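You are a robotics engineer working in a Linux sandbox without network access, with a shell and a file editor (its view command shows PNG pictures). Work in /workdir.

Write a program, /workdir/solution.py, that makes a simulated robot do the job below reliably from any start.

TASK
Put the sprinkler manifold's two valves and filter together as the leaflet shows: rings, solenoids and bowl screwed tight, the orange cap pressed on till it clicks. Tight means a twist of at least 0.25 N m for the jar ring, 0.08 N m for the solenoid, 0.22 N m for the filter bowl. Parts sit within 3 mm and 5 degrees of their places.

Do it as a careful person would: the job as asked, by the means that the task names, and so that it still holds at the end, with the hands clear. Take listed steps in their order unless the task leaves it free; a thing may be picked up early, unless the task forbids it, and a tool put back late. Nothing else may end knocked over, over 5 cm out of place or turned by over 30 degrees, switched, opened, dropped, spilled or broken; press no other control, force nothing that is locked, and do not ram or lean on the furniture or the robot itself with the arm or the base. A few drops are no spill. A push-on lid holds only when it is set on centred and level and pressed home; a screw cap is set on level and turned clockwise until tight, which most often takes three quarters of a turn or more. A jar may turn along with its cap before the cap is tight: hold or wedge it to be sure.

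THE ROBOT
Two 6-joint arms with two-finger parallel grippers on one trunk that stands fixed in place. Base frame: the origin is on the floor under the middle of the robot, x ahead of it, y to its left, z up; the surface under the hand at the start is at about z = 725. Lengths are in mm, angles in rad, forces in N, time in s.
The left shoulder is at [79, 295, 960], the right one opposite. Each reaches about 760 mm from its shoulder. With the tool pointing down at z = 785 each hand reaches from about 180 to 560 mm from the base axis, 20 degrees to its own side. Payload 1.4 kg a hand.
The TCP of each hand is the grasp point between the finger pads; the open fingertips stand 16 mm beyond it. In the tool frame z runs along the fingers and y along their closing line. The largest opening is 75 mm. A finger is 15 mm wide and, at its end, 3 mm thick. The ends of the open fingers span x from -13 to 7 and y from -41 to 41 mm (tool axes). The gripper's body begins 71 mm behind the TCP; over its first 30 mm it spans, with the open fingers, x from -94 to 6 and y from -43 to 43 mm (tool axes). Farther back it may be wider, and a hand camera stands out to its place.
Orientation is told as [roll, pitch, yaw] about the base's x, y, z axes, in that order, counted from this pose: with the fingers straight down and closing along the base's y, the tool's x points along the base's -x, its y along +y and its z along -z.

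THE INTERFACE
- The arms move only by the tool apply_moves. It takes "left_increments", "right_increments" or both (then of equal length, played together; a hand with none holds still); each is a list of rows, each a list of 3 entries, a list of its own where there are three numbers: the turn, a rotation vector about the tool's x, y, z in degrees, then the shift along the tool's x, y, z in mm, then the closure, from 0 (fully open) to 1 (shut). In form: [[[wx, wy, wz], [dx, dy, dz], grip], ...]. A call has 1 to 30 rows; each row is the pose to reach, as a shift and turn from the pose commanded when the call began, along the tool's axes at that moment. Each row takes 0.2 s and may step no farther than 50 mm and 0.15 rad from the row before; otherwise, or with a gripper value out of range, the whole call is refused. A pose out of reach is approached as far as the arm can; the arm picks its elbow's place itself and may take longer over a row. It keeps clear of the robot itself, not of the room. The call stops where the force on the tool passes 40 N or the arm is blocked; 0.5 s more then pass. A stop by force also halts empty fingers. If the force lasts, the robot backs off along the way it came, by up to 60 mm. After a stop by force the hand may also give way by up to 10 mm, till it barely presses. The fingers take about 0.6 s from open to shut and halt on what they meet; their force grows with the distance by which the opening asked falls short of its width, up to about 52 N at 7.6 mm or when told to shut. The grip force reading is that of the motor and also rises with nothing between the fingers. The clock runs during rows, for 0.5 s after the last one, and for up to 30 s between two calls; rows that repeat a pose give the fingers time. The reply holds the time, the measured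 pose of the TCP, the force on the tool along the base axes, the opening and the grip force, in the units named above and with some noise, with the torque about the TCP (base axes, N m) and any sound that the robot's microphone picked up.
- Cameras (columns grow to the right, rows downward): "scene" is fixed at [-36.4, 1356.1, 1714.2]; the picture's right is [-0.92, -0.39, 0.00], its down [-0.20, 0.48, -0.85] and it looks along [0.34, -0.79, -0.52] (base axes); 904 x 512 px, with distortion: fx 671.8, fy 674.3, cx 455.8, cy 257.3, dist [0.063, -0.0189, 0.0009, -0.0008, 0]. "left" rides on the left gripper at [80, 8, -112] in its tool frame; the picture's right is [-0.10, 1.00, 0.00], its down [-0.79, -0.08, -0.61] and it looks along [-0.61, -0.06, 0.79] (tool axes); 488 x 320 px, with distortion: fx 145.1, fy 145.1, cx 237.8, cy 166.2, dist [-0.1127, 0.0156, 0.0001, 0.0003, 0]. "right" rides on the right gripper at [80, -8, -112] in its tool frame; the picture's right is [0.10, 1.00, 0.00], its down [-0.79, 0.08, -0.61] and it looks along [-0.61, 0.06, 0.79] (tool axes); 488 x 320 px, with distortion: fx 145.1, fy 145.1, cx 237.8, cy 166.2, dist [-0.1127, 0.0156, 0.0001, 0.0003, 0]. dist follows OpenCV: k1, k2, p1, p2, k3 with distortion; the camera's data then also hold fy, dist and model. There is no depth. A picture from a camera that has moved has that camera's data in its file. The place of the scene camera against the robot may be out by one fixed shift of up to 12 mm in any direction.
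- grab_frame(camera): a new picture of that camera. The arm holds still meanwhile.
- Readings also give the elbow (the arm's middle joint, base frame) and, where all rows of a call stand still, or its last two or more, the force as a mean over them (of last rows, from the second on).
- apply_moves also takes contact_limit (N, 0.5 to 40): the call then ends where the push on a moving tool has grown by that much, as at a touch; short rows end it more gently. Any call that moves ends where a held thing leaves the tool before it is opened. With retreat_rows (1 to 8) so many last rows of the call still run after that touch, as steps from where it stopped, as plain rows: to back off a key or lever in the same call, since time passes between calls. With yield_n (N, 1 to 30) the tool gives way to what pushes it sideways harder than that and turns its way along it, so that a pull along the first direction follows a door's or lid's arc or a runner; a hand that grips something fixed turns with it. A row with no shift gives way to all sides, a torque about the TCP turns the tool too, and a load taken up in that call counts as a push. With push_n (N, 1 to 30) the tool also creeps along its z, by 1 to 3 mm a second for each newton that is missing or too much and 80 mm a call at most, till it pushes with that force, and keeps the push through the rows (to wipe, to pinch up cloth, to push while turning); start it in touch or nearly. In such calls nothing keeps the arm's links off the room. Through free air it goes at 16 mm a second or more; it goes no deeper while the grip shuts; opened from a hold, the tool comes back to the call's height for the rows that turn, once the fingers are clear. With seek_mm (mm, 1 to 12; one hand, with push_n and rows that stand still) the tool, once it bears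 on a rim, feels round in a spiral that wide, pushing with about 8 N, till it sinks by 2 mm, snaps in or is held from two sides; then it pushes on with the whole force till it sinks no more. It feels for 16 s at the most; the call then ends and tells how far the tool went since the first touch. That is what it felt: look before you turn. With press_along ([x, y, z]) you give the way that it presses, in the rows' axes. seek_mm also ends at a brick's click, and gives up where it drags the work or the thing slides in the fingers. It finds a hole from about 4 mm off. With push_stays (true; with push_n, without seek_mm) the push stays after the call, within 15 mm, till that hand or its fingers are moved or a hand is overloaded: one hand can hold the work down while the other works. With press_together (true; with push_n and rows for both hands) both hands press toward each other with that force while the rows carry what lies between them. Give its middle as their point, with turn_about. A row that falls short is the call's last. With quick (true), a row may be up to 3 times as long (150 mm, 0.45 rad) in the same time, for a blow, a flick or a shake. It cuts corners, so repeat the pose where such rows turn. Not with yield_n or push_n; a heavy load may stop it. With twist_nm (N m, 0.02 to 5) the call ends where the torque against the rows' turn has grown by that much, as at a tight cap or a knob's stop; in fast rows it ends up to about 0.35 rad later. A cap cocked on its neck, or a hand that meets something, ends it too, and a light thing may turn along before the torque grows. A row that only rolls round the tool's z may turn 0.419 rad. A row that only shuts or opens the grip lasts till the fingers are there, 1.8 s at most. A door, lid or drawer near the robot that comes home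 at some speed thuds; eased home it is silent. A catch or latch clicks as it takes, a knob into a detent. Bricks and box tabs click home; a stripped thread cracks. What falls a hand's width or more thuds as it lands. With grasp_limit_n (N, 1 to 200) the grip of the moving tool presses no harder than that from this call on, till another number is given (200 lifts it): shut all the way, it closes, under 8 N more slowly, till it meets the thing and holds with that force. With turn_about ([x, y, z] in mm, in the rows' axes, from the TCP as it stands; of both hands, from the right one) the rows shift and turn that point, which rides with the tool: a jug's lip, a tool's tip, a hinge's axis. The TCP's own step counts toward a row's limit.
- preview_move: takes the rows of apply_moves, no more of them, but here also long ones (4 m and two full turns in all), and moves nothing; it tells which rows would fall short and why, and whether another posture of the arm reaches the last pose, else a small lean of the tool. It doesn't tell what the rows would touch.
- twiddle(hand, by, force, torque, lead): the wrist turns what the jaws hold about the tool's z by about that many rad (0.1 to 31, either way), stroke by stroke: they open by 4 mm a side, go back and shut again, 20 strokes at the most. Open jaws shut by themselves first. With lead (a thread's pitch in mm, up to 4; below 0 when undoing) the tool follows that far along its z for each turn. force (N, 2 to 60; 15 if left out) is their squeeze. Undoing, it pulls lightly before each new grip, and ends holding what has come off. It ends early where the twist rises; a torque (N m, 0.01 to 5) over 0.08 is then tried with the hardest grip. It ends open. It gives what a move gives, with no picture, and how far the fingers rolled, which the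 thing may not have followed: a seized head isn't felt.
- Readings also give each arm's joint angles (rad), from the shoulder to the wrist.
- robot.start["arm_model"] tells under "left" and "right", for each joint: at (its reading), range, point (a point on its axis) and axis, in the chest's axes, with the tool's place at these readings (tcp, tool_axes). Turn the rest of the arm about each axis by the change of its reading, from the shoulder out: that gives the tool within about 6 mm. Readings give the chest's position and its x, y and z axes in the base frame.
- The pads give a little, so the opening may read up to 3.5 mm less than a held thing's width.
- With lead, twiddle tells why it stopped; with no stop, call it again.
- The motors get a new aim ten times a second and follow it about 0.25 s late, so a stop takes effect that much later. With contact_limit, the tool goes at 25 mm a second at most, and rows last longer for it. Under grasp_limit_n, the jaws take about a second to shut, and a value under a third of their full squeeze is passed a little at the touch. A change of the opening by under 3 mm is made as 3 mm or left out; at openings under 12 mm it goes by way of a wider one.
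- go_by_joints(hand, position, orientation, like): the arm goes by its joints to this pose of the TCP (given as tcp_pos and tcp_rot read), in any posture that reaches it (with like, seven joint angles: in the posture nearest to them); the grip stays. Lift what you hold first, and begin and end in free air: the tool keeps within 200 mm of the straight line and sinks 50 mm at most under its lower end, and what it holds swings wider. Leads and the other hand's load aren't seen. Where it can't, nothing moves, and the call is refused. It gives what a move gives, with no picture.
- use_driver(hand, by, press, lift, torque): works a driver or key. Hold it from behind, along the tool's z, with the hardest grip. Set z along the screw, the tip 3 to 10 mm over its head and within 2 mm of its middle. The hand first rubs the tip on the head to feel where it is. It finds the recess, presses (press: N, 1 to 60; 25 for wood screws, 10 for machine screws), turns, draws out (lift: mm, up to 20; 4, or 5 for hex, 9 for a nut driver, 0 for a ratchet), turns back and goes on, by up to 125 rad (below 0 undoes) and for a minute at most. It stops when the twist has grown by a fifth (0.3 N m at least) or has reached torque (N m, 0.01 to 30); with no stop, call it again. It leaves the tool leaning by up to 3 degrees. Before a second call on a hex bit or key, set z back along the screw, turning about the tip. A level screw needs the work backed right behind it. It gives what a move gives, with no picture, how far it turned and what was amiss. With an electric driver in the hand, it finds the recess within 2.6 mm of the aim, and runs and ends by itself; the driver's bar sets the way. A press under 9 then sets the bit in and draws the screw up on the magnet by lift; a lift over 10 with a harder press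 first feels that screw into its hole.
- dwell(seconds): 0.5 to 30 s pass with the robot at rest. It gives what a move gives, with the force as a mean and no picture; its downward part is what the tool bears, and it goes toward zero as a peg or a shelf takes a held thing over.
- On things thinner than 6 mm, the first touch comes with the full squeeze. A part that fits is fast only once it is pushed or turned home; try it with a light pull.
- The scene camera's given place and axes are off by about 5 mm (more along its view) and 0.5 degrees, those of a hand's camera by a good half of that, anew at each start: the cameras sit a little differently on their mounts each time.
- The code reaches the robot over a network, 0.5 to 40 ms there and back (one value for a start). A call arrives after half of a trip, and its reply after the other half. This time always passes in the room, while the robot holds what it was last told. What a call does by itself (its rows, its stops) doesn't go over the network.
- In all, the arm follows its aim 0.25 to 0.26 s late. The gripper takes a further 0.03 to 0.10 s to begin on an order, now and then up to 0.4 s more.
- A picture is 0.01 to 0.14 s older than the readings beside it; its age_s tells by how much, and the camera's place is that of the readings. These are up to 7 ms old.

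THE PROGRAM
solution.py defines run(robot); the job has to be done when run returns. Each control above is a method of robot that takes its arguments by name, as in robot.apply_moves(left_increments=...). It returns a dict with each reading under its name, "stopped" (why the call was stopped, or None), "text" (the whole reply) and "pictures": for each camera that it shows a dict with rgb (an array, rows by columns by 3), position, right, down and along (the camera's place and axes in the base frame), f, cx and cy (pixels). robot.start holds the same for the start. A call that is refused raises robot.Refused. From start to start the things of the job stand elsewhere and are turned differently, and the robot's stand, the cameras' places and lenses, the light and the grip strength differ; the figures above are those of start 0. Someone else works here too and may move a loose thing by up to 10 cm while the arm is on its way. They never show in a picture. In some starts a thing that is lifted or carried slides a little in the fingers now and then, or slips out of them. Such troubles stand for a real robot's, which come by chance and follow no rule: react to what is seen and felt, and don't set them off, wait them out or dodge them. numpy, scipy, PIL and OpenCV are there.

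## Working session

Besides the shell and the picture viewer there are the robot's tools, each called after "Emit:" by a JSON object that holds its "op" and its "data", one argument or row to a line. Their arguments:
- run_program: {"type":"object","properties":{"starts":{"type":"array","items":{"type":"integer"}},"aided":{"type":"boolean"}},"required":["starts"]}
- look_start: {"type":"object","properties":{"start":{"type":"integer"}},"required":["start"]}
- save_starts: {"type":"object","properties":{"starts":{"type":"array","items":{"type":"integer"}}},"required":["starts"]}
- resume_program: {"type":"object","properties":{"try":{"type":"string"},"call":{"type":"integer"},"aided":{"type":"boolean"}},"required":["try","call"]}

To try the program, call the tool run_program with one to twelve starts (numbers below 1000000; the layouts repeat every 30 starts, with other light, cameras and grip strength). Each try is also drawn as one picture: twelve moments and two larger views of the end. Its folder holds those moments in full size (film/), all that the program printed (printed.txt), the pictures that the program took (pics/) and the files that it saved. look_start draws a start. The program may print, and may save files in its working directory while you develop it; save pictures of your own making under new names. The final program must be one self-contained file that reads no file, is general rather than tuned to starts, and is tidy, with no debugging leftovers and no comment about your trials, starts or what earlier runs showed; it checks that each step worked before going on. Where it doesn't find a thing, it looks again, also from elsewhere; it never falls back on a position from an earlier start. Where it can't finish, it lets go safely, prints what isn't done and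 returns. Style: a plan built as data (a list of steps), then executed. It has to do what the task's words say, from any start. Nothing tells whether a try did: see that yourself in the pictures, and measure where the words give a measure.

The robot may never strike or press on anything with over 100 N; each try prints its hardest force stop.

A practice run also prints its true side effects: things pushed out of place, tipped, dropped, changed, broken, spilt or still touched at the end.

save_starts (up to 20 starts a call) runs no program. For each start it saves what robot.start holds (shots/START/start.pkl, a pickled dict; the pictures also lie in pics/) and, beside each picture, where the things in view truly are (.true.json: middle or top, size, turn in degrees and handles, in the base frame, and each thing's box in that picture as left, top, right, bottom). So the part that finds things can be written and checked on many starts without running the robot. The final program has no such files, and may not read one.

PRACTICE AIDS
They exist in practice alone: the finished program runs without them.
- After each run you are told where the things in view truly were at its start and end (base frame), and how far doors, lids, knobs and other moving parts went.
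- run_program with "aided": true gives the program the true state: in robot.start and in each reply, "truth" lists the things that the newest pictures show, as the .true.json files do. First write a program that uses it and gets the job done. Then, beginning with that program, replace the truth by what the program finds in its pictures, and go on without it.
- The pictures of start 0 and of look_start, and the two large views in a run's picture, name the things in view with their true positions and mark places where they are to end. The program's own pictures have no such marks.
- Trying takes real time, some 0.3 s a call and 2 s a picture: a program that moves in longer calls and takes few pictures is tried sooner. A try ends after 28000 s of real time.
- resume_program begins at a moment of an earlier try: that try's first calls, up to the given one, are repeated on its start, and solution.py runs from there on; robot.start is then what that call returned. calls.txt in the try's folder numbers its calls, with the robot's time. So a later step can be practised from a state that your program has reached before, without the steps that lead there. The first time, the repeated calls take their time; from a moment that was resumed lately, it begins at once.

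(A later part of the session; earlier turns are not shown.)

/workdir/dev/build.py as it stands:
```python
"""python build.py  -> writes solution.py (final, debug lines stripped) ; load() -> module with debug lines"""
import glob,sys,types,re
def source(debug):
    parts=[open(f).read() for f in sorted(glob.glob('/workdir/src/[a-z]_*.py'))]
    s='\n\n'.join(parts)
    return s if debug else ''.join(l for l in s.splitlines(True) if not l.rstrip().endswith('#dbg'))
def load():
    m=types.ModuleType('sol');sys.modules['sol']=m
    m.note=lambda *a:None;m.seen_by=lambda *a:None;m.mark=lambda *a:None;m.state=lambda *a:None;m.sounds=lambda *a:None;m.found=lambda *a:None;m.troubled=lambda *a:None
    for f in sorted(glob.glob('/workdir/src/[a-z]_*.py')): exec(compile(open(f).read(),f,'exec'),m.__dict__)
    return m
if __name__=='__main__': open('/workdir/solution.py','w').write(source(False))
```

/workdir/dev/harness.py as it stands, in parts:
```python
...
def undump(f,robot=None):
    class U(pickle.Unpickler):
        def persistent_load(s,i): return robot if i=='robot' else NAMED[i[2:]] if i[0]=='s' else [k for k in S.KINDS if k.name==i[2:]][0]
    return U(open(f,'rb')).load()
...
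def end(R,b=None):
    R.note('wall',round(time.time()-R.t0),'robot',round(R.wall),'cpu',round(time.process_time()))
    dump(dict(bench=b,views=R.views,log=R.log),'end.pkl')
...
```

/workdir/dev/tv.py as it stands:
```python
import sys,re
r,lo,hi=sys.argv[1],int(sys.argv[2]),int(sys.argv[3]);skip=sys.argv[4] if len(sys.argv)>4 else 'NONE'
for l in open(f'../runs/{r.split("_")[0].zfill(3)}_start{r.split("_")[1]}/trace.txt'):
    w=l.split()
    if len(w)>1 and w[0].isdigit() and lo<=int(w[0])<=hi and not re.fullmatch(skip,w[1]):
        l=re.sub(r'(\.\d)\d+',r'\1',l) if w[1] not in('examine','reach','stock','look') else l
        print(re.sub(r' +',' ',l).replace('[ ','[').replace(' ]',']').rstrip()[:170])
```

```bash
cd /workdir/dev; python tv.py 26_88 147 430 'guide|look|refit|miss|drag' | head -120
```

```text
147 examine spring (40,-1,64.7) t2 q0.14 sh0.39 e1.10 TRUE t0 err(-0.5,0.4,0.7)
147 STEP spring middle valve [0.5 1.7 55.7] 0
147 BEGIN 3 spring right valve t 0
152 examine spring (-148,-64,-5.4) t86 q0.33 sh0.40 e0.85 TRUE t90 err(0.2,0.4,-0.4)
152 STEP spring right valve [188.3 86. -14.4] 0
152 plan spring [('right', 180, 9.0, [-1.0, 0.0, 0.0, 371.0, 91.0, 731.8])]
155 reach spring (-145,-63,-2.6) t86 q0.09 sh0.39 e0.80 rival1.8 d4.2 TRUE t90 err(3.3,0.5,2.4)
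157 shut 17.6 18.0 30.5
161 hold [-4. -6. -6. -5. -5. -5. -5.] [0. 0. 0. 0.]
161 held err [0.2 1.3 0.4] tilt 90 90
170 examine spring (-171,130,-5.1) t90 q0.22 sh0.49 e1.00 TRUE t90 err(0.5,-0.1,-0.1)
170 STEP spring right valve [300.8 90.0 -14.1] 0
170 plan spring [('right', 55, 7.5, [-0.0, 0.0, 1.0, 571.1, -130.0, 792.0])]
175 reach spring (-171,131,-5.1) t90 q0.23 sh0.43 e1.00 rival1.6 d1.4 TRUE t90 err(0.0,1.2,-0.1)
178 shut 13.3 13.6 26.6
185 hold [4. 1. 0. 1. -6. -6. 0.] [0.2 1.0 -0.1 0.8]
185 held err [0.9 -0.1 -0.3] tilt 10 170
189 hold [6. 2. 2. -0. 0. 1. 1.] [0.0 0.1 0.1 -0.1]
189 held err [0.2 -0.5 0.0] tilt 10 170
193 entry [-1.1 0.1 65.8 -9.8 -1.7] lag [0.1 0.2 -0.3]
194 enter [0.7 -0.3 55.6 -0.1 0.1] lag [-1.2 0.6 0.0]
200 examine spring (39,-85,64.9) t1 q0.29 sh0.54 e1.10 TRUE t180 err(-0.8,-0.2,0.9)
200 STEP spring right valve [0.6 0.9 55.9] 0
200 BEGIN 4 bonnet middle valve t 0
205 examine bonnet (-9,204,22.4) t0 q0.74 sh0.46 e1.00 TRUE t0 err(0.9,0.5,-0.6)
205 STEP bonnet middle valve [210.5 0. -0.6] 0
205 plan bonnet [('right', 50, 15.8, [-0.0, 0.0, 1.0, 572.3, -44.2, 783.3])]
209 reach bonnet (-8,205,22.6) t0 q0.79 sh0.51 e1.00 rival1.0 d0.9 TRUE t0 err(1.7,0.7,-0.4)
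211 shut 32.0 32.6 29.0
217 hold [-6. -32. -31. -12. -12. -12. -12.] [0.0 -0.3 -0.0 -0.2]
217 held err [0.5 -0.2 -0.0] tilt 0 0
222 hold [-11. -29. -29. -17. -17. -17. -17.] [0.3 -0.6 0.4 -0.6]
222 held err [0.4 0.2 1.0] tilt 4 3
225 entry [-2.9 -1.4 55.6 3.4 1.8] lag [0.5 0.2 -0.6]
226 enter [0.1 -0.0 45.8 0.0 0.3] lag [-0.4 0.0 -1.6]
232 examine bonnet (41,1,69.3) t2 q0.25 sh0.49 e1.10 TRUE t0 err(-0.4,-0.2,-0.7)
232 STEP bonnet middle valve [0.3 1.9 46.2] 0
232 BEGIN 5 bonnet right valve t 0
237 examine bonnet (-167,301,12.0) t0 q0.64 sh0.46 e1.00 TRUE t0 err(-0.1,0.8,1.0)
237 STEP bonnet right valve [438.3 0. -10.9] 0
237 plan bonnet [('right', 45, 14.9, [-0.0, 0.0, 1.0, 571.9, -129.6, 783.3])]
241 reach bonnet (-167,300,11.4) t2 q0.66 sh0.39 e0.55 rival1.8 d1.4 TRUE t0 err(0.4,-0.3,0.4)
243 shut 32.0 32.6 26.9
249 hold [-15. -8. -8. -16. -16. -27. -15.] SLID [-0.4 5.5 -0.0 2.0]
249 held err [0.1 -0.6 0.0] tilt 1 2
253 hold [-21. -8. -14. -14. -24. -27. -24. -23.] [-0.5 5.2 0.4 1.8]
253 held err [-0.9 0.1 -0.0] tilt 3 3
254 entry [-3.2 -0.8 55.6 3.4 1.3] lag [0.2 -0.2 -0.6]
255 enter [-1.1 -0.9 45.9 0.3 0.4] lag [0.0 0.4 -1.3]
261 examine bonnet (40,-86,69.5) t1 q0.29 sh0.44 e1.10 TRUE t0 err(-0.4,-0.7,-0.5)
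261 STEP bonnet right valve [0.0 0.5 46.4] 0
261 BEGIN 6 jar ring middle valve t 0
261 route 12 -1.6 [-3.8 14.]
266 examine jar ring (89,196,8.4) t0 q0.75 sh0.39 e1.00 TRUE t0 err(0.9,0.4,-0.6)
266 STEP jar ring middle valve [202.1 0. -0.3] 0
266 plan jar ring [('left', 45, 8.4, [-0.0, 0.0, 1.0, 572.6, -43.9, 785.0])]
269 reach jar ring (89,196,8.5) t0 q0.79 sh0.50 e1.00 rival1.0 d0.4 TRUE t0 err(1.0,0.1,-0.5)
272 shut 57.7 58.8 23.0
278 hold [-3. -24. -24. -9. -9. -9. -9.] [0.9 0.2 -0.4 -0.6]
278 held err [-0.3 -1.2 -0.0] tilt 4 4
281 sink [1.9 -1.2 94.4 -5.0 1.8] lag [1.2 0.3 -1.0]
282 sink [1.9 -1.1 87.3 -4.9 1.8] lag [1.3 0.2 -0.5]
283 sink [2.7 -1.1 80.2 -4.9 1.8] lag [0.5 0.1 -0.6]
284 sink [1.9 -0.4 73.4 -4.9 1.8] lag [0.5 -0.1 -0.9]
285 sink [1.7 -0.4 70.5 -4.9 1.8] lag [0.7 -0.1 -1.2]
288 hold [-16. -22. -22. -20. -20. -20. -20.] [0.2 1.2 -0.6 -0.9]
288 held err [0.1 -1.1 -0.0] tilt 6 6
291 entry [-1.7 0.4 65.7 -4.7 1.5] lag [0.3 -0.0 -1.0]
292 enter [1.1 0.0 56.9 -0.5 0.2] lag [-0.6 -0.6 -1.5]
293 sink [-0.2 0.0 48.3 -0.3 -0.2] lag [-0.0 -0.4 -1.1]
300 examine jar ring (40,-0,57.0) t1 q0.59 sh0.49 e1.10 TRUE t0 err(-0.1,-0.2,-1.0)
300 STEP jar ring middle valve [0.2 0.8 48.2] 0
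300 stroke right 130.0 40.0
306 screw jar ring (41,1,57.6) t0 TRUE t0 err(1.1,0.6,-0.4)
308 turn 129.5 57.7 23.3 []
312 screw jar ring (42,0,56.5) t0 TRUE t0 err(0.9,0.2,-0.5)
314 turn 129.3 57.7 24.1 []
318 screw jar ring (42,1,55.4) t0 TRUE t0 err(0.5,-0.0,-0.6)
320 turn 128.3 58.1 23.0 []
324 screw jar ring (40,1,54.4) t0 TRUE t0 err(0.0,1.3,-0.6)
326 turn 127.3 57.7 24.1 []
330 screw jar ring (40,1,53.6) t0 TRUE t0 err(-4.0,6.3,-7.4)
332 turn 129.9 57.7 28.8 []
336 screw jar ring (40,1,52.5) t0 TRUE t0 err(1.0,4.3,-7.5)
338 turn 129.7 57.7 29.0 []
342 screw jar ring (40,1,50.1) t0 TRUE t0 err(-0.8,3.1,-8.9)
344 turn 56.4 57.3 22.5 STALL []
347 screw jar ring (40,1,49.6) t0 TRUE t0 err(-4.0,4.3,-9.4)
349 turn 77.3 58.1 23.5 STALL []
352 screw jar ring (40,1,49.7) t1 TRUE t0 err(-4.2,4.4,-8.3)
354 turn 97.7 57.7 29.2 STALL []
357 screw jar ring (40,1,48.8) t0 TRUE t0 err(1.0,4.3,-9.2)
359 turn 90.7 57.7 29.5 STALL []
362 screw jar ring (40,1,48.1) t0 TRUE t0 err(1.0,3.3,-8.9)
364 turn 84.6 56.9 30.5 STALL []
367 screw jar ring (40,1,47.9) t0 TRUE t0 err(-1.1,7.3,-8.1)
369 turn 129.5 57.7 29.1 []
373 screw jar ring (40,1,46.3) t0 TRUE t3 err(7.0,0.2,-7.7)
375 turn 37.2 57.7 29.5 STALL []
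378 screw jar ring (40,1,47.3) t0 TRUE t0 err(-7.0,-13.7,-8.7)
380 turn 16.6 54.6 29.9 STALL []
383 screw jar ring (40,1,47.3) t0 TRUE t6 err(-3.0,-19.7,-6.7)
388 examine jar ring (33,21,58.6) t13 q0.41 sh0.13 e0.47 TRUE t6 err(-10.2,-0.4,4.6)
418 stock jar ring (88,309,8.8) t1 q0.73 sh0.49 e0.84 TRUE t0 err(1.1,0.7,-0.2)
418 stock jar ring (43,21,53.8) t4 q0.53 sh0.24 e0.40 TRUE t6 err(-0.3,-0.3,-0.2)
418 stock orange cap (-162,-112,-4.4) t0 q0.78 sh0.42 e1.00 TRUE t0 err(0.4,0.4,0.6)
418 stock gasket (-7,-212,8.5) t4 q0.22 sh0.36 e0.76 TRUE t0 err(0.7,-0.3,-1.5)
418 stock filter bowl (127,-294,17.4) t91 q0.42 sh0.44 e0.85 TRUE t89 err(2.8,-1.4,-1.6)
418 stock solenoid (-37,-151,12.5) t89 q0.37 sh0.38 e1.00 TRUE t90 err(0.9,3.3,-0.5)
418 stock solenoid (-95,-217,12.6) t90 q0.27 sh0.44 e1.00 TRUE t90 err(-1.4,3.6,-0.4)
418 stock filter screen (38,-308,35.1) t0 q0.53 sh0.33 e1.00 TRUE t0 err(0.2,-0.2,0.1)
418 stock plunger (-136,1,15.1) t0 q0.61 sh0.74 e1.00 TRUE t0 err(-0.1,-0.1,0.1)
418 stock plunger (-195,68,3.1) t0 q0.55 sh0.71 e1.00 TRUE t0 err(0.2,-0.5,0.1)
423 examine jar ring (42,20,51.4) t5 q0.58 sh0.30 e0.21 TRUE t6 err(-0.7,-1.5,-2.6)
423 STEP jar ring middle valve [23.2 5.2 42.6] 0
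423 plan jar ring [('left', 55, 4.2, [-0.0, 0.0, 1.0, 573.2, -47.7, 785.0])]
427 reach jar ring (43,22,51.9) t174 q0.51 sh0.32 e0.20 rival0.8 d2.2 TRUE t6 err(0.1,0.5,-2.1)
427 TROUBLE jar ring Missed('the jar ring has moved') reach_for<take<bring
```

```bash
cd /workdir/dev; python tv.py 26_88 300 372 'NONE' | grep -v -E "refit" | cut -c1-140; ls ../runs/026_start88/pics | sed -n 85,110p | tr '\n' ' '
```

```text
300 look left share 0.51 fits 1 step [0.06 0.06 -0.22 -0.87 -1.66 -0.9] man [-0.77 0.2 0.44]
300 examine jar ring (40,-0,57.0) t1 q0.59 sh0.49 e1.10 TRUE t0 err(-0.1,-0.2,-1.0)
300 STEP jar ring middle valve [0.2 0.8 48.2] 0
300 stroke right 130.0 40.0
304 look right share 0.43 fits 1 step [-0.03 0.15 0.25 -3.04 0.79 -0.88] man [-0.83 0.47 1.07]
306 look right share 0.43 fits 1 step [0.37 0.05 -0.05 -0.43 -2.38 -0.39] man [-1.25 1.29 1.41]
306 screw jar ring (41,1,57.6) t0 TRUE t0 err(1.1,0.6,-0.4)
306 drag [1.5 2.9] lag [0. 0.] lead [0. 0.] h 48.8
308 turn 129.5 57.7 23.3 []
312 look right share 0.43 fits 2 step [0.14 0.78 0.33 -7.71 1.87 -6.49] man [-1.42 1.87 1.14]
312 screw jar ring (42,0,56.5) t0 TRUE t0 err(0.9,0.2,-0.5)
312 drag [8.3 -2.3] lag [-0.8 0.0] lead [-5. 1.6] h 47.7
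314 turn 129.3 57.7 24.1 []
318 look right share 0.37 fits 2 step [-0.18 1.2 0.09 -2.9 -0.65 -6.9] man [-0.39 1.53 1.22]
318 screw jar ring (42,1,55.4) t0 TRUE t0 err(0.5,-0.0,-0.6)
318 drag [2.8 1.4] lag [-0.5 -0.2] lead [-5. 0.5] h 46.6
320 turn 128.3 58.1 23.0 []
324 look right share 0.26 fits 2 step [-0.34 2.13 0.02 -9.11 -3.7 -11.48] man [1.07 0.02 0.51]
324 screw jar ring (40,1,54.4) t0 TRUE t0 err(0.0,1.3,-0.6)
324 drag [8.1 4.0] lag [-2.7 -2.0] lead [-5. -2.2] h 45.6
326 turn 127.3 57.7 24.1 []
330 look right share 0.1 fits 3 step [0. 0. 0. 0. -0. 0.] man [1.07 0.02 0.51]
330 screw jar ring (40,1,53.6) t0 TRUE t0 err(-4.0,6.3,-7.4)
330 drag [-0. -0.] lag [-6.4 -6.9] lead [-5. -2.2] h 44.8
332 turn 129.9 57.7 28.8 []
336 look right share 0.1 fits 3 step [0. 0. 0. -0. -0. 0.] man [1.07 0.02 0.51]
336 screw jar ring (40,1,52.5) t0 TRUE t0 err(1.0,4.3,-7.5)
336 drag [0. 0.] lag [-3.6 -3.8] lead [-5. -2.2] h 43.7
338 turn 129.7 57.7 29.0 []
342 look right share 0.11 fits 3 step [0. 0. 0. 0. -0. 0.] man [1.07 0.02 0.51]
342 screw jar ring (40,1,50.1) t0 TRUE t0 err(-0.8,3.1,-8.9)
342 drag [0. 0.] lag [-4.7 -3.1] lead [-5. -2.2] h 41.3
344 turn 56.4 57.3 22.5 STALL []
347 look right share 0.09 fits 3 step [0. 0. 0. 0. -0. 0.] man [1.07 0.02 0.51]
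347 screw jar ring (40,1,49.6) t0 TRUE t0 err(-4.0,4.3,-9.4)
347 drag [0. 0.] lag [-4.2 -1.2] lead [-5. -2.2] h 40.8
349 turn 77.3 58.1 23.5 STALL []
352 look right share 0.07 fits 3 step [0. 0. 0. 0. -0. 0.] man [1.07 0.02 0.51]
352 screw jar ring (40,1,49.7) t1 TRUE t0 err(-4.2,4.4,-8.3)
352 drag [-0. 0.] lag [-7.1 -1.1] lead [-5. -2.2] h 40.9
354 turn 97.7 57.7 29.2 STALL []
357 look right share 0.12 fits 3 step [0. 0. 0. -0. -0. 0.] man [1.07 0.02 0.51]
357 screw jar ring (40,1,48.8) t0 TRUE t0 err(1.0,4.3,-9.2)
357 drag [0. 0.] lag [-4.1 -1.7] lead [-5. -2.2] h 40.0
359 turn 90.7 57.7 29.5 STALL []
362 look right share 0.13 fits 3 step [0. 0. 0. 0. -0. 0.] man [1.07 0.02 0.51]
362 screw jar ring (40,1,48.1) t0 TRUE t0 err(1.0,3.3,-8.9)
362 drag [0. 0.] lag [-2.6 -2.2] lead [-5. -2.2] h 39.3
364 turn 84.6 56.9 30.5 STALL []
367 look right share 0.08 fits 3 step [0. 0. 0. -0. -0. 0.] man [1.07 0.02 0.51]
367 screw jar ring (40,1,47.9) t0 TRUE t0 err(-1.1,7.3,-8.1)
367 drag [-0. 0.] lag [-3.9 -2.9] lead [-5. -2.2] h 39.1
369 turn 129.5 57.7 29.1 []
145_right.json 145_right.png 147_right.json 147_right.png 150_right.json 150_right.png 155_right.json 155_right.png 160_right.json 160_right.png 161_left.json 161_left.png 165_right.json 165_right.png 166_left.json 166_left.png 175_right.json 175_right.png 176_left.json 176_left.png 179_right.json 179_right.png 181_right.json 181_right.png 185_right.json 185_right.png 
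```

```bash
cd /workdir/dev; python tv.py 26_86 250 280 'NONE' | cut -c1-140;  python tv.py 26_69 776 886 'guide|refit' | cut -c1-150
```

```text
250 shut 57.7 58.8 29.8
251 look right share 0.35 fits 2 step [-0.65 0.74 0.14 -0.71 -1.48 0.38] man [0.07 0.32 -0.23]
255 look right share 0.36 fits 1 step [0.17 -0.07 0.36 0.46 1.21 0.64] man [0.08 0.62 0.05]
256 look left share 0.44 fits 1 step [0.07 -0.09 0.17 0.7 1. 0.68] man [0.05 0.57 0.12]
256 guide [-0.5 1.6 0.2] 0.1
256 guide [0.1 -0.6 1.1] 0.1
256 hold [-4. -27. -27. -8. -9. -8. -8.] [1.0 -0.6 -1.5 -1.0]
256 held err [2.0 -0.8 -0.5] tilt 4 4
257 miss [-0.1 -0.5 -0.1 2.4 0.4 0.8]
258 miss [0.0 0.2 0.1 -0.2 -0.3 -1.6]
259 sink [1.4 0.6 92.1 -4.8 -1.6] lag [1.3 0.0 -0.4]
260 sink [1.9 1.1 83.7 -5.1 -1.7] lag [0.9 -0.4 -0.9]
261 sink [7.2 2.5 80.0 -6.4 -2.0] lag [-3.7 -1.7 -5.4]
262 sink [4.7 3.2 75.8 -6.3 -2.3] lag [-2.7 -3.5 -4.8]
263 sink [3.7 3.3 74.4 -6.5 -2.6] lag [-3.1 -4.9 -6.4]
264 look right share 0.36 fits 1 step [0.09 -0.16 0.21 0.56 2.85 1.24] man [0.07 0.69 0.32]
265 look left share 0.46 fits 1 step [0.04 0.01 0.01 0.35 -0.15 -0.34] man [0.06 0.64 0.36]
265 guide [-0.5 0.7 -0.9] 0.2
265 guide [0.0 -0.2 0.4] 0.0
265 hold [-8. -27. -27. -13. -13. -13. -14.] [0.7 -1.6 -0.5 -1.8]
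265 held err [1.5 -0.2 0.7] tilt 7 7
266 rocked [2.1 5.3 76.5 -6.5 -3.4] lag [-2.8 -8.6 -5.7]
267 sink [2.6 5.5 75.0 -6.5 -3.3] lag [-3.3 -8.3 -7.0]
268 look right share 0.36 fits 1 step [0.01 0.07 0.16 -0.29 1.76 0.36] man [0.05 0.67 0.18]
269 look left share 0.46 fits 1 step [-0.01 0.04 0.01 0.38 0.36 -0.14] man [0.06 0.62 0.17]
269 guide [-0.7 1.2 -1.8] 0.1
269 guide [0.0 -0.2 0.4] 0.0
269 hold [-19. -21. -21. -15. -16. -15. -20. -33. -15. -17.] SLID [1.7 -1.7 -0.9 -3.1]
269 held err [1.0 -0.6 1.8] tilt 6 8
271 rocked [3.0 3.5 74.7 -6.6 -3.4] lag [-4.5 -10.6 -5.8]
272 sink [2.5 3.8 74.4 -6.6 -3.4] lag [-3.7 -8.1 -6.3]
272 put back something is in the way of the jar ring
276 look right share 0.32 fits 2 step [0.02 -0.35 0.45 0.63 -0.23 -0.6] man [-0. 0.62 -0.19]
276 hold [-10. -10. -27. -27. -16. -16. -16. -16.] [1.5 -0.2 -0.2 -2.2]
276 held err [0.5 -0.2 -0.3] tilt 0 1
280 TROUBLE jar ring Blocked('something is in the way of the jar ring') hover<insert<put_in<bring<bring
280 BEGIN 4 bonnet middle valve t 475
776 look right share 0.54 fits 1 step [0.16 -0.27 0.13 0.99 0.12 -0.42] man [-0.99 0.05 1.16]
776 examine solenoid (38,-85,107.2) t2 q0.43 sh0.49 e1.10 TRUE t0 err(-2.6,2.5,-3.8)
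776 STEP solenoid right valve [0.1 2.0 84.0] 0
776 BEGIN 12 gasket filter t 0
778 look right share 0.5 fits 1 step [-0.06 0.02 0.1 -0.03 2.7 -0.08] man [-1.01 -0.03 1.04]
780 look right share 0.55 fits 1 step [-0.02 0.14 0.04 -0.73 1.37 0.58] man [-1.08 -0.01 1.3]
780 examine gasket (-8,-212,9.6) t1 q0.49 sh0.65 e0.85 TRUE t0 err(-1.6,2.3,-0.4)
780 STEP gasket filter [302.2 0.9 7.5] 0
783 look right share 0.57 fits 1 step [0.07 0.21 0.03 -1.41 0.85 -0.59] man [-1.1 0.05 1.35]
783 reach gasket (-7,-211,9.1) t1 q0.39 sh0.58 e0.85 rival1.0 d0.7 TRUE t0 err(-1.3,2.8,-0.9)
784 miss [-0.4 0.3 -0.5 -2.0 -1.3 -0.3]
785 miss [0.0 0.1 -0.2 0.3 -0.2 -0.6]
791 stopped right stopped in row 10 (right hand): the held thing left the tool; the commanded pose is now th
797 look right share 0.51 fits 1 step [-0.04 0.01 -0.29 0.16 -1.92 0.58] man [-1.13 0.05 1.5]
799 look right share 0.45 fits 1 step [-0.12 -0.02 -0.04 0.15 0.71 -0.06] man [-1.13 0.03 1.26]
799 examine gasket (-3,-214,10.6) t20 q0.49 sh0.48 e0.85 TRUE t21 err(-1.9,3.0,-0.4)
799 STEP gasket filter [303.8 20.5 8.5] 0
799 plan gasket [('right', 50, 5.7, [0.0, 0.0, 1.0, 577.7, 142.5, 790.1])]
802 look right share 0.56 fits 1 step [0.03 0.19 -0.03 -1.05 1.1 -0.71] man [-1.15 0.21 1.19]
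802 reach gasket (-2,-214,10.7) t21 q0.32 sh0.35 e0.85 rival1.3 d0.6 TRUE t21 err(-1.3,2.9,-0.3)
803 miss [0.0 -0.0 -0.3 0.8 0.6 -0.7]
804 shut 2.6 4.6 17.1
805 look right share 0.57 fits 1 step [-0.02 -0.01 -0.17 0.22 -1.2 0.92] man [-1.18 0.34 1.15]
809 look right share 0.48 fits 1 step [0.02 0.02 0.24 1.26 -0.29 -1.11] man [-1.17 0.19 1.12]
810 look left share 0.58 fits 1 step [0.01 -0.09 -0.05 2.04 0.28 -0.32] man [-1.14 0.03 0.88]
810 hold [10. 8. 8. 7. 7. 8. 7. 7. 7. 7.] [0.4 -0.5 -0.2 -0.4]
810 held err [-2.6 2.6 -0.4] tilt 12 12
811 miss [0.5 -0.2 -0.5 1.3 0.6 3.2]
812 miss [0.0 0.0 0.2 1.2 0.7 0.4]
813 miss [-0.0 0.1 0.2 -0.3 -0.2 -2.9]
814 miss [-0.1 0.1 0.4 -0.3 -0.0 -0.6]
815 look right share 0.48 fits 1 step [-0.03 -0.02 0.14 -0.69 0.84 0.32] man [-1.2 0.14 0.95]
816 look left share 0.57 fits 1 step [-0.01 -0.14 0.02 -0.03 -0.25 0.01] man [-1.17 0.05 0.79]
816 hold [12. 9. 9. 9. 9. 9. 10. 10. 10. 8.] [-0.1 -0.5 0.2 -0.4]
816 held err [-3.1 2.2 -0.5] tilt 11 11
817 miss [-0.1 0.9 0.6 -3.1 -0.6 -3.0]
818 miss [0.1 -0.2 0.1 0.2 1.7 0.9]
819 miss [-0.0 -0.3 -0.1 -0.1 -0.7 0.0]
820 miss [0.1 -0.4 -0.1 1.9 -0.1 3.2]
820 entry [-0.6 -1.4 54.9 8.1 -8.9] lag [1.2 0.4 2.1]
822 look right share 0.47 fits 1 step [-0.03 0.12 -0.04 1.51 -2.17 -0.58] man [-1.22 0.07 0.84]
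823 look left share 0.57 fits 1 step [-0.02 -0.02 -0.04 0.02 -0.14 -0.1] man [-1.2 0.01 0.72]
823 hold [-0. -3. -3. -4. -3. -3. -3. -4. -3. -3.] [-0.6 -0.7 0.2 -1.0]
823 held err [-3.8 2.5 -0.3] tilt 12 11
823 hooked [-0.9 -1.0 51.7 7.6 -9.3] lag [0.4 0.9 0.8]
825 look right share 0.47 fits 1 step [-0.01 0.05 -0.08 0.67 -0.95 0.36] man [-1.23 0.04 0.8]
826 look left share 0.57 fits 1 step [-0.03 -0.02 -0.01 -0.09 -0.06 -0.11] man [-1.22 -0.01 0.69]
826 hold [-3. -6. -7. -6. -6. -5. -5. -6. -5. -5.] [-0.7 -0.8 0.1 -0.8]
826 held err [-3.4 1.9 -0.7] tilt 12 11
826 hooked [0.4 0.4 52.3 7.4 -9.3] lag [-0.4 2.1 0.8]
828 levelled [-0.2 1.7 50.0 2.3 -3.3] lag [-1.9 2.2 -1.1]
832 look right share 0.52 fits 1 step [0.1 0.06 0.3 -1.13 0.44 -1.6] man [-1.44 -0.3 0.92]
833 look left share 0.57 fits 1 step [0. -0. -0.03 -0.23 -0.23 -0.22] man [-1.3 -0.33 0.42]
833 examine gasket (42,86,50.7) t3 q0.59 sh0.47 e1.10 TRUE t3 err(-3.2,1.8,-0.3)
833 STEP gasket filter [0.3 3.1 48.7] 0
838 look left share 0.38 fits 3 step [-1.28 3.02 11.39 -45.77 -26.23 -1.94] man [-1.01 1.26 0.57]
838 TROUBLE gasket Trouble('a move is out of reach') check_reach<follow<straight<home_in<push_down
840 look left share 0.12 fits 3 step [0. 0. 0. -0. -0. 0.] man [-1.01 1.26 0.57]
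842 look left share 0.21 fits 3 step [0. 0. 0. 0. 0. 0.] man [-1.01 1.26 0.57]
842 examine gasket (52,92,60.8) t4 q0.67 sh0.32 e0.55 TRUE t5 err(-53.2,5.5,0.8)
842 STEP gasket filter [11.1 3.9 58.8] 0
842 plan gasket [('left', 35, 4.4, [0.0, 0.0, 1.0, 578.8, 141.9, 790.1])]
845 look left share 0.26 fits 2 step [-1.09 3.17 -2.15 -3.25 -1.26 -7.55] man [-2.51 1.87 2.25]
845 reach gasket (51,90,59.7) t3 q-0.36 sh0.05 e0.55 rival39595.1 d2.9 TRUE t5 err(-54.0,2.9,-0.3)
845 TROUBLE gasket Missed('the gasket has moved') reach_for<take<bring
847 look left share 0.13 fits 3 step [0. 0. 0. -0. 0. 0.] man [-2.51 1.87 2.25]
849 look left share 0.24 fits 3 step [0. 0. 0. -0. -0. 0.] man [-2.51 1.87 2.25]
849 examine gasket (53,91,58.4) t3 q0.70 sh0.30 e0.55 TRUE t5 err(-51.7,4.0,-1.6)
849 STEP gasket filter [8.9 3.3 56.4] 0
849 plan gasket [('left', 45, 5.3, [0.0, 0.0, 1.0, 581.6, 142.4, 790.1])]
852 look left share 0.11 fits 3 step [0. 0. 0. -0. -0. 0.] man [-2.51 1.87 2.25]
852 reach gasket (55,91,60.5) t4 q0.42 sh0.32 e0.55 rival1.6 d3.1 TRUE t5 err(-49.5,3.7,0.5)
853 miss [0.0 0.3 -0.6 1.5 1.8 -2.9]
854 miss [0.0 0.2 0.1 0.5 -0.4 -0.7]
855 shut 3.0 4.6 16.8
856 look left share 0.23 fits 3 step [0. 0. 0. -0. -0. 0.] man [-2.51 1.87 2.25]
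860 look left share 0.19 fits 3 step [0. 0. 0. -0. 0. 0.] man [-2.51 1.87 2.25]
861 look right share 0.19 fits 3 step [0. 0. 0. 0. -0. 0.] man [-2.51 1.87 2.25]
861 hold [-16. -18. -17. -18. -18. -18. -19. -18. -18. -19.] [-0.5 0.1 1.6 0.4]
861 held err [-52.4 2.0 0.8] tilt 12 16
862 miss [-0.3 0.8 -0.1 -0.0 -0.0 -5.3]
863 miss [-0.0 0.2 -0.1 -0.3 -0.0 -3.6]
864 miss [0.0 0.2 -0.0 -0.2 0.2 -1.7]
865 miss [0.1 0.3 0.1 -0.8 -0.3 0.0]
866 look left share 0.19 fits 3 step [0. 0. 0. -0. -0. 0.] man [-2.51 1.87 2.25]
867 look right share 0.18 fits 3 step [0. 0. 0. 0. -0. 0.] man [-2.51 1.87 2.25]
867 hold [-26. -29. -27. -14. -14. -14. -15. -14. -14. -16.] SLID [-5.7 -2.8 -0.2 0.4]
867 held err [-48.3 1.8 0.6] tilt 11 9
868 miss [0.1 1.0 0.0 -4. 0.8 -2.4]
869 miss [-0.1 -0.3 0.0 -0.0 -0.2 0.2]
869 entry [0.7 -1.6 57.8 4.4 -11.2] lag [-2.0 0.5 -6.3]
871 look left share 0.23 fits 3 step [0. 0. 0. -0. -0. 0.] man [-2.51 1.87 2.25]
872 look right share 0.21 fits 3 step [0. 0. 0. 0. -0. 0.] man [-2.51 1.87 2.25]
872 hold [-26. -27. -21. -21. -21. -30. -30. -25. -30. -20. -17.] SLID [12.5 3.4 0.2 1.6]
872 held err [-56.6 4.1 -8.4] tilt 22 5
872 hooked [-3.9 0.7 48.7 20.4 -5.0] lag [-6.1 1.1 -7.9]
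874 look left share 0.22 fits 3 step [0. 0. 0. -0. -0. 0.] man [-2.51 1.87 2.25]
875 look right share 0.23 fits 3 step [0. 0. 0. 0. -0. 0.] man [-2.51 1.87 2.25]
875 hold [-17. -9. -13. -15. -14. -16. -18. -14. -2. -12. -28.] SLID [-18.2 1.1 0.1 -2.3]
875 held err [-50.8 2.0 -0.2] tilt 32 27
875 hooked [3.3 1.2 55.0 -23.7 -18.4] lag [0.3 1.6 -2.9]
875 put back a move is out of reach
878 route 93 -inf [14. 14.]
878 route 93 -inf [14. 14.]
878 TROUBLE gasket Trouble('no clear way for the arm') travel<set_down<bring
884 look left share 0.33 fits 2 step [-0.96 3.75 -0.99 -8.6 -1.44 -6.38] man [-3.8 0.46 5.55]
886 look left share 0.39 fits 1 step [-0.69 1.28 -0.1 0.28 -0.16 -1.43] man [-3.82 0.6 4.55]
886 examine gasket (46,84,39.2) t8 q0.65 sh0.27 e1.10 TRUE t36 err(-54.2,0.3,-17.8)
886 STEP gasket filter [3.4 7.6 37.2] 0
886 TROUBLE gasket Trouble('no way to press on the gasket') push_down
```

```bash
cd /workdir/dev; cat > t82.py <<'EOF'
from harness import *
r,lo,hi,names=sys.argv[1],int(sys.argv[2]),int(sys.argv[3]),sys.argv[4].split(',')
E=undump(f'../runs/{r.split("_")[0].zfill(3)}_start{r.split("_")[1]}/end.pkl')
for l in E['log']:
    if lo<=l['n']<=hi:
        a=l['args'];h='left' if 'left_increments' in a or a.get('hand')=='left' or a.get('camera')=='left' else 'right'
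        if l['call']=='grab_frame':
            print(l['n'],'pic',h,[(t['name'][:7],[int(x) for x in t['centre']],t.get('tilt')) for t in l.get('truth') or [] if t['name'] in names and 'centre' in t])
        else: print(l['n'],l['call'][:5],h,len(a.get(h+'_increments',[])),np.round(l[h+'_tcp_pos']),np.round(np.degrees(l[h+'_tcp_rot'])),'F',np.round(l[h+'_wrist_force']),round(l[h+'_opening']),[s[:60] for s in l['text'].splitlines() if not s.startswith(('left','right','chest','time_s','taken'))])
EOF
python t82.py 26_86 236 257 bonnet; python t82.py 26_69 829 840 'sprinkler manifold,solenoid';  python t82.py 26_88 301 331 'sprinkler manifold,jar ring'
```

```text
236 apply right 1 [ 577. -240.  822.] [  7. -53.  -4.] F [1. 0. 1.] 47 []
237 apply right 5 [ 571. -239.  844.] [  7. -53.  -4.] F [ 1.  0. -2.] 47 []
238 pic right [('bonnet', [581, -235, 807], 0), ('bonnet', [571, -190, 796], 125)]
239 pic left [('bonnet', [581, -235, 807], 0), ('bonnet', [571, -190, 796], 125)]
240 apply right 18 [ 315. -438.  938.] [  3.  -4. -27.] F [ 4. -1.  0.] 47 []
241 apply left 15 [656.  41. 795.] [ -2. -48.   8.] F [ 6. -3. -0.] 75 []
242 pic left [('bonnet', [575, -258, 813], 55), ('bonnet', [571, -190, 796], 125)]
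243 apply left 11 [642.  18. 807.] [ -5. -49. -49.] F [-9.  3.  1.] 75 []
244 pic left [('bonnet', [575, -258, 813], 55), ('bonnet', [571, -190, 796], 125)]
245 apply left 16 [316. 394. 937.] [-1.  2. 26.] F [5. 1. 1.] 75 []
246 apply right 1 [ 315. -438.  938.] [  4.  -4. -27.] F [ 2. -1. -1.] 72 []
247 apply right 20 [620.  44. 795.] [  5. -49.  28.] F [-8. -4.  1.] 72 []
248 pic right [('bonnet', [575, -258, 813], 55), ('bonnet', [571, -190, 796], 125)]
249 apply right 5 [625.  48. 770.] [  5. -49.  28.] F [-12.  -8.   3.] 72 []
250 apply right 2 [626.  48. 771.] [  5. -50.  28.] F [-12.  -6.   2.] 58 []
251 pic right [('bonnet', [575, -258, 813], 55), ('bonnet', [571, -190, 796], 125)]
252 apply right 5 [625.  45. 788.] [  4. -49.  28.] F [ 8.  6. -5.] 58 []
253 apply right 13 [ 574. -153.  874.] [  5. -54.  18.] F [3. 1. 2.] 58 []
254 apply left 19 [535. -40. 953.] [ -5. -50. -66.] F [-5.  3. -1.] 75 []
255 pic right [('bonnet', [575, -258, 813], 55), ('bonnet', [571, -190, 796], 125)]
256 pic left [('bonnet', [575, -258, 813], 55), ('bonnet', [571, -190, 796], 125)]
257 apply right 2 [ 573. -151.  870.] [  4. -54.  18.] F [1. 0. 2.] 58 []
829 apply right 1 [559. 151. 817.] [ 11. -52.  31.] F [-5. -4. -1.] 3 []
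830 apply right 1 [559. 152. 818.] [ 11. -52.  31.] F [-5. -5. -0.] 20 []
831 apply right 6 [554. 144. 848.] [ 11. -52.  30.] F [ 7.  6. -2.] 20 []
832 pic right [('solenoi', [583, 48, 848], 0), ('solenoi', [581, -38, 848], 0), ('sprinkl', [588, 47, 762], 0)]
833 pic left [('solenoi', [583, 48, 848], 0), ('solenoi', [581, -38, 848], 0), ('sprinkl', [588, 47, 762], 0)]
834 apply right 30 [578.  21. 920.] [ 19. -46.  18.] F [-9.  8.  5.] 19 []
835 apply right 21 [ 308. -422.  940.] [  1.  -2. -27.] F [ 5. -2.  1.] 20 []
836 apply left 1 [502. 207. 879.] [  4. -38. -52.] F [ 3. -0. -1.] 45 []
837 apply left 16 [581. 124. 841.] [  3. -32.  34.] F [ 8. -3.  0.] 45 []
838 pic left [('solenoi', [623, 52, 854], 4), ('solenoi', [604, -32, 852], 4), ('sprinkl', [632, 52, 769], 4)]
839 apply left 8 [672. 124. 859.] [  7. -52.  -4.] F [10. -3. -1.] 45 []
840 pic left [('solenoi', [623, 52, 854], 4), ('solenoi', [604, -32, 852], 4), ('sprinkl', [632, 52, 769], 4)]
301 apply left 17 [309. 408. 937.] [-1. -1. 25.] F [5. 2. 1.] 72 []
302 apply right 1 [ 308. -426.  939.] [  3.  -4. -29.] F [ 3. -1.  0.] 72 []
303 apply right 21 [577. -59. 845.] [ -2. -44.  89.] F [-11.  -2.  -1.] 72 []
304 pic right [('jar rin', [627, 258, 746], 0), ('jar rin', [580, -50, 795], 0)]
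305 apply right 6 [579. -51. 813.] [ -2. -44.  89.] F [-1. -1.  2.] 72 []
306 pic right [('jar rin', [627, 258, 746], 0), ('jar rin', [580, -50, 795], 0)]
307 apply right 2 [580. -50. 810.] [ -3. -44.  89.] F [10.  3.  0.] 58 []
308 apply right 17 [590. -30. 820.] [ 14. -39. -52.] F [-9. -3.  8.] 58 []
309 apply right 1 [580. -33. 809.] [ 11. -38. -49.] F [-12.  -9.  -6.] 58 []
310 apply right 1 [586. -30. 813.] [ 13. -39. -51.] F [ 5.  4. -2.] 72 []
311 apply right 18 [581. -46. 811.] [ -2. -44.  88.] F [-11.  -2.   1.] 72 []
312 pic right [('jar rin', [627, 258, 746], 0), ('jar rin', [581, -50, 794], 0)]
313 apply right 2 [580. -45. 812.] [ -2. -44.  88.] F [-10.  -3.   0.] 58 []
314 apply right 17 [592. -32. 823.] [ 14. -40. -52.] F [-7. -6.  5.] 58 []
315 apply right 1 [583. -36. 812.] [ 11. -39. -50.] F [-0. -2. -9.] 57 []
316 apply right 1 [588. -33. 818.] [ 13. -39. -51.] F [ 1. -1. -3.] 72 []
317 apply right 18 [584. -48. 811.] [ -2. -44.  88.] F [-11.  -3.   1.] 71 []
318 pic right [('jar rin', [627, 258, 746], 0), ('jar rin', [581, -49, 793], 0)]
319 apply right 2 [583. -48. 811.] [ -1. -44.  87.] F [12.  2.  1.] 58 []
320 apply right 17 [587. -32. 816.] [ 14. -39. -51.] F [-7. -6.  3.] 58 []
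321 apply right 1 [580. -35. 807.] [ 11. -39. -49.] F [10.  7. -6.] 58 []
322 apply right 1 [585. -32. 813.] [ 13. -39. -50.] F [-2. -2. -3.] 72 []
323 apply right 19 [588. -45. 815.] [ -4. -45.  90.] F [-12.  -2.   1.] 72 []
324 pic right [('jar rin', [627, 258, 746], 0), ('jar rin', [580, -50, 792], 0)]
325 apply right 2 [582. -48. 808.] [ -1. -44.  88.] F [-13.  -4.  -0.] 58 []
326 apply right 17 [585. -36. 814.] [ 13. -39. -48.] F [-10.  -9.  -3.] 58 []
327 apply right 1 [582. -37. 810.] [ 12. -39. -48.] F [-9. -9. -4.] 58 []
328 apply right 1 [583. -36. 810.] [ 12. -39. -48.] F [ 9.  7. -0.] 72 []
329 apply right 18 [590. -38. 822.] [ -6. -47.  93.] F [-7. -1.  6.] 71 []
330 pic right [('jar rin', [627, 258, 746], 0), ('jar rin', [584, -55, 798], 0)]
331 apply right 2 [585. -47. 810.] [ -3. -44.  91.] F [-14.  -2.   0.] 58 []
```

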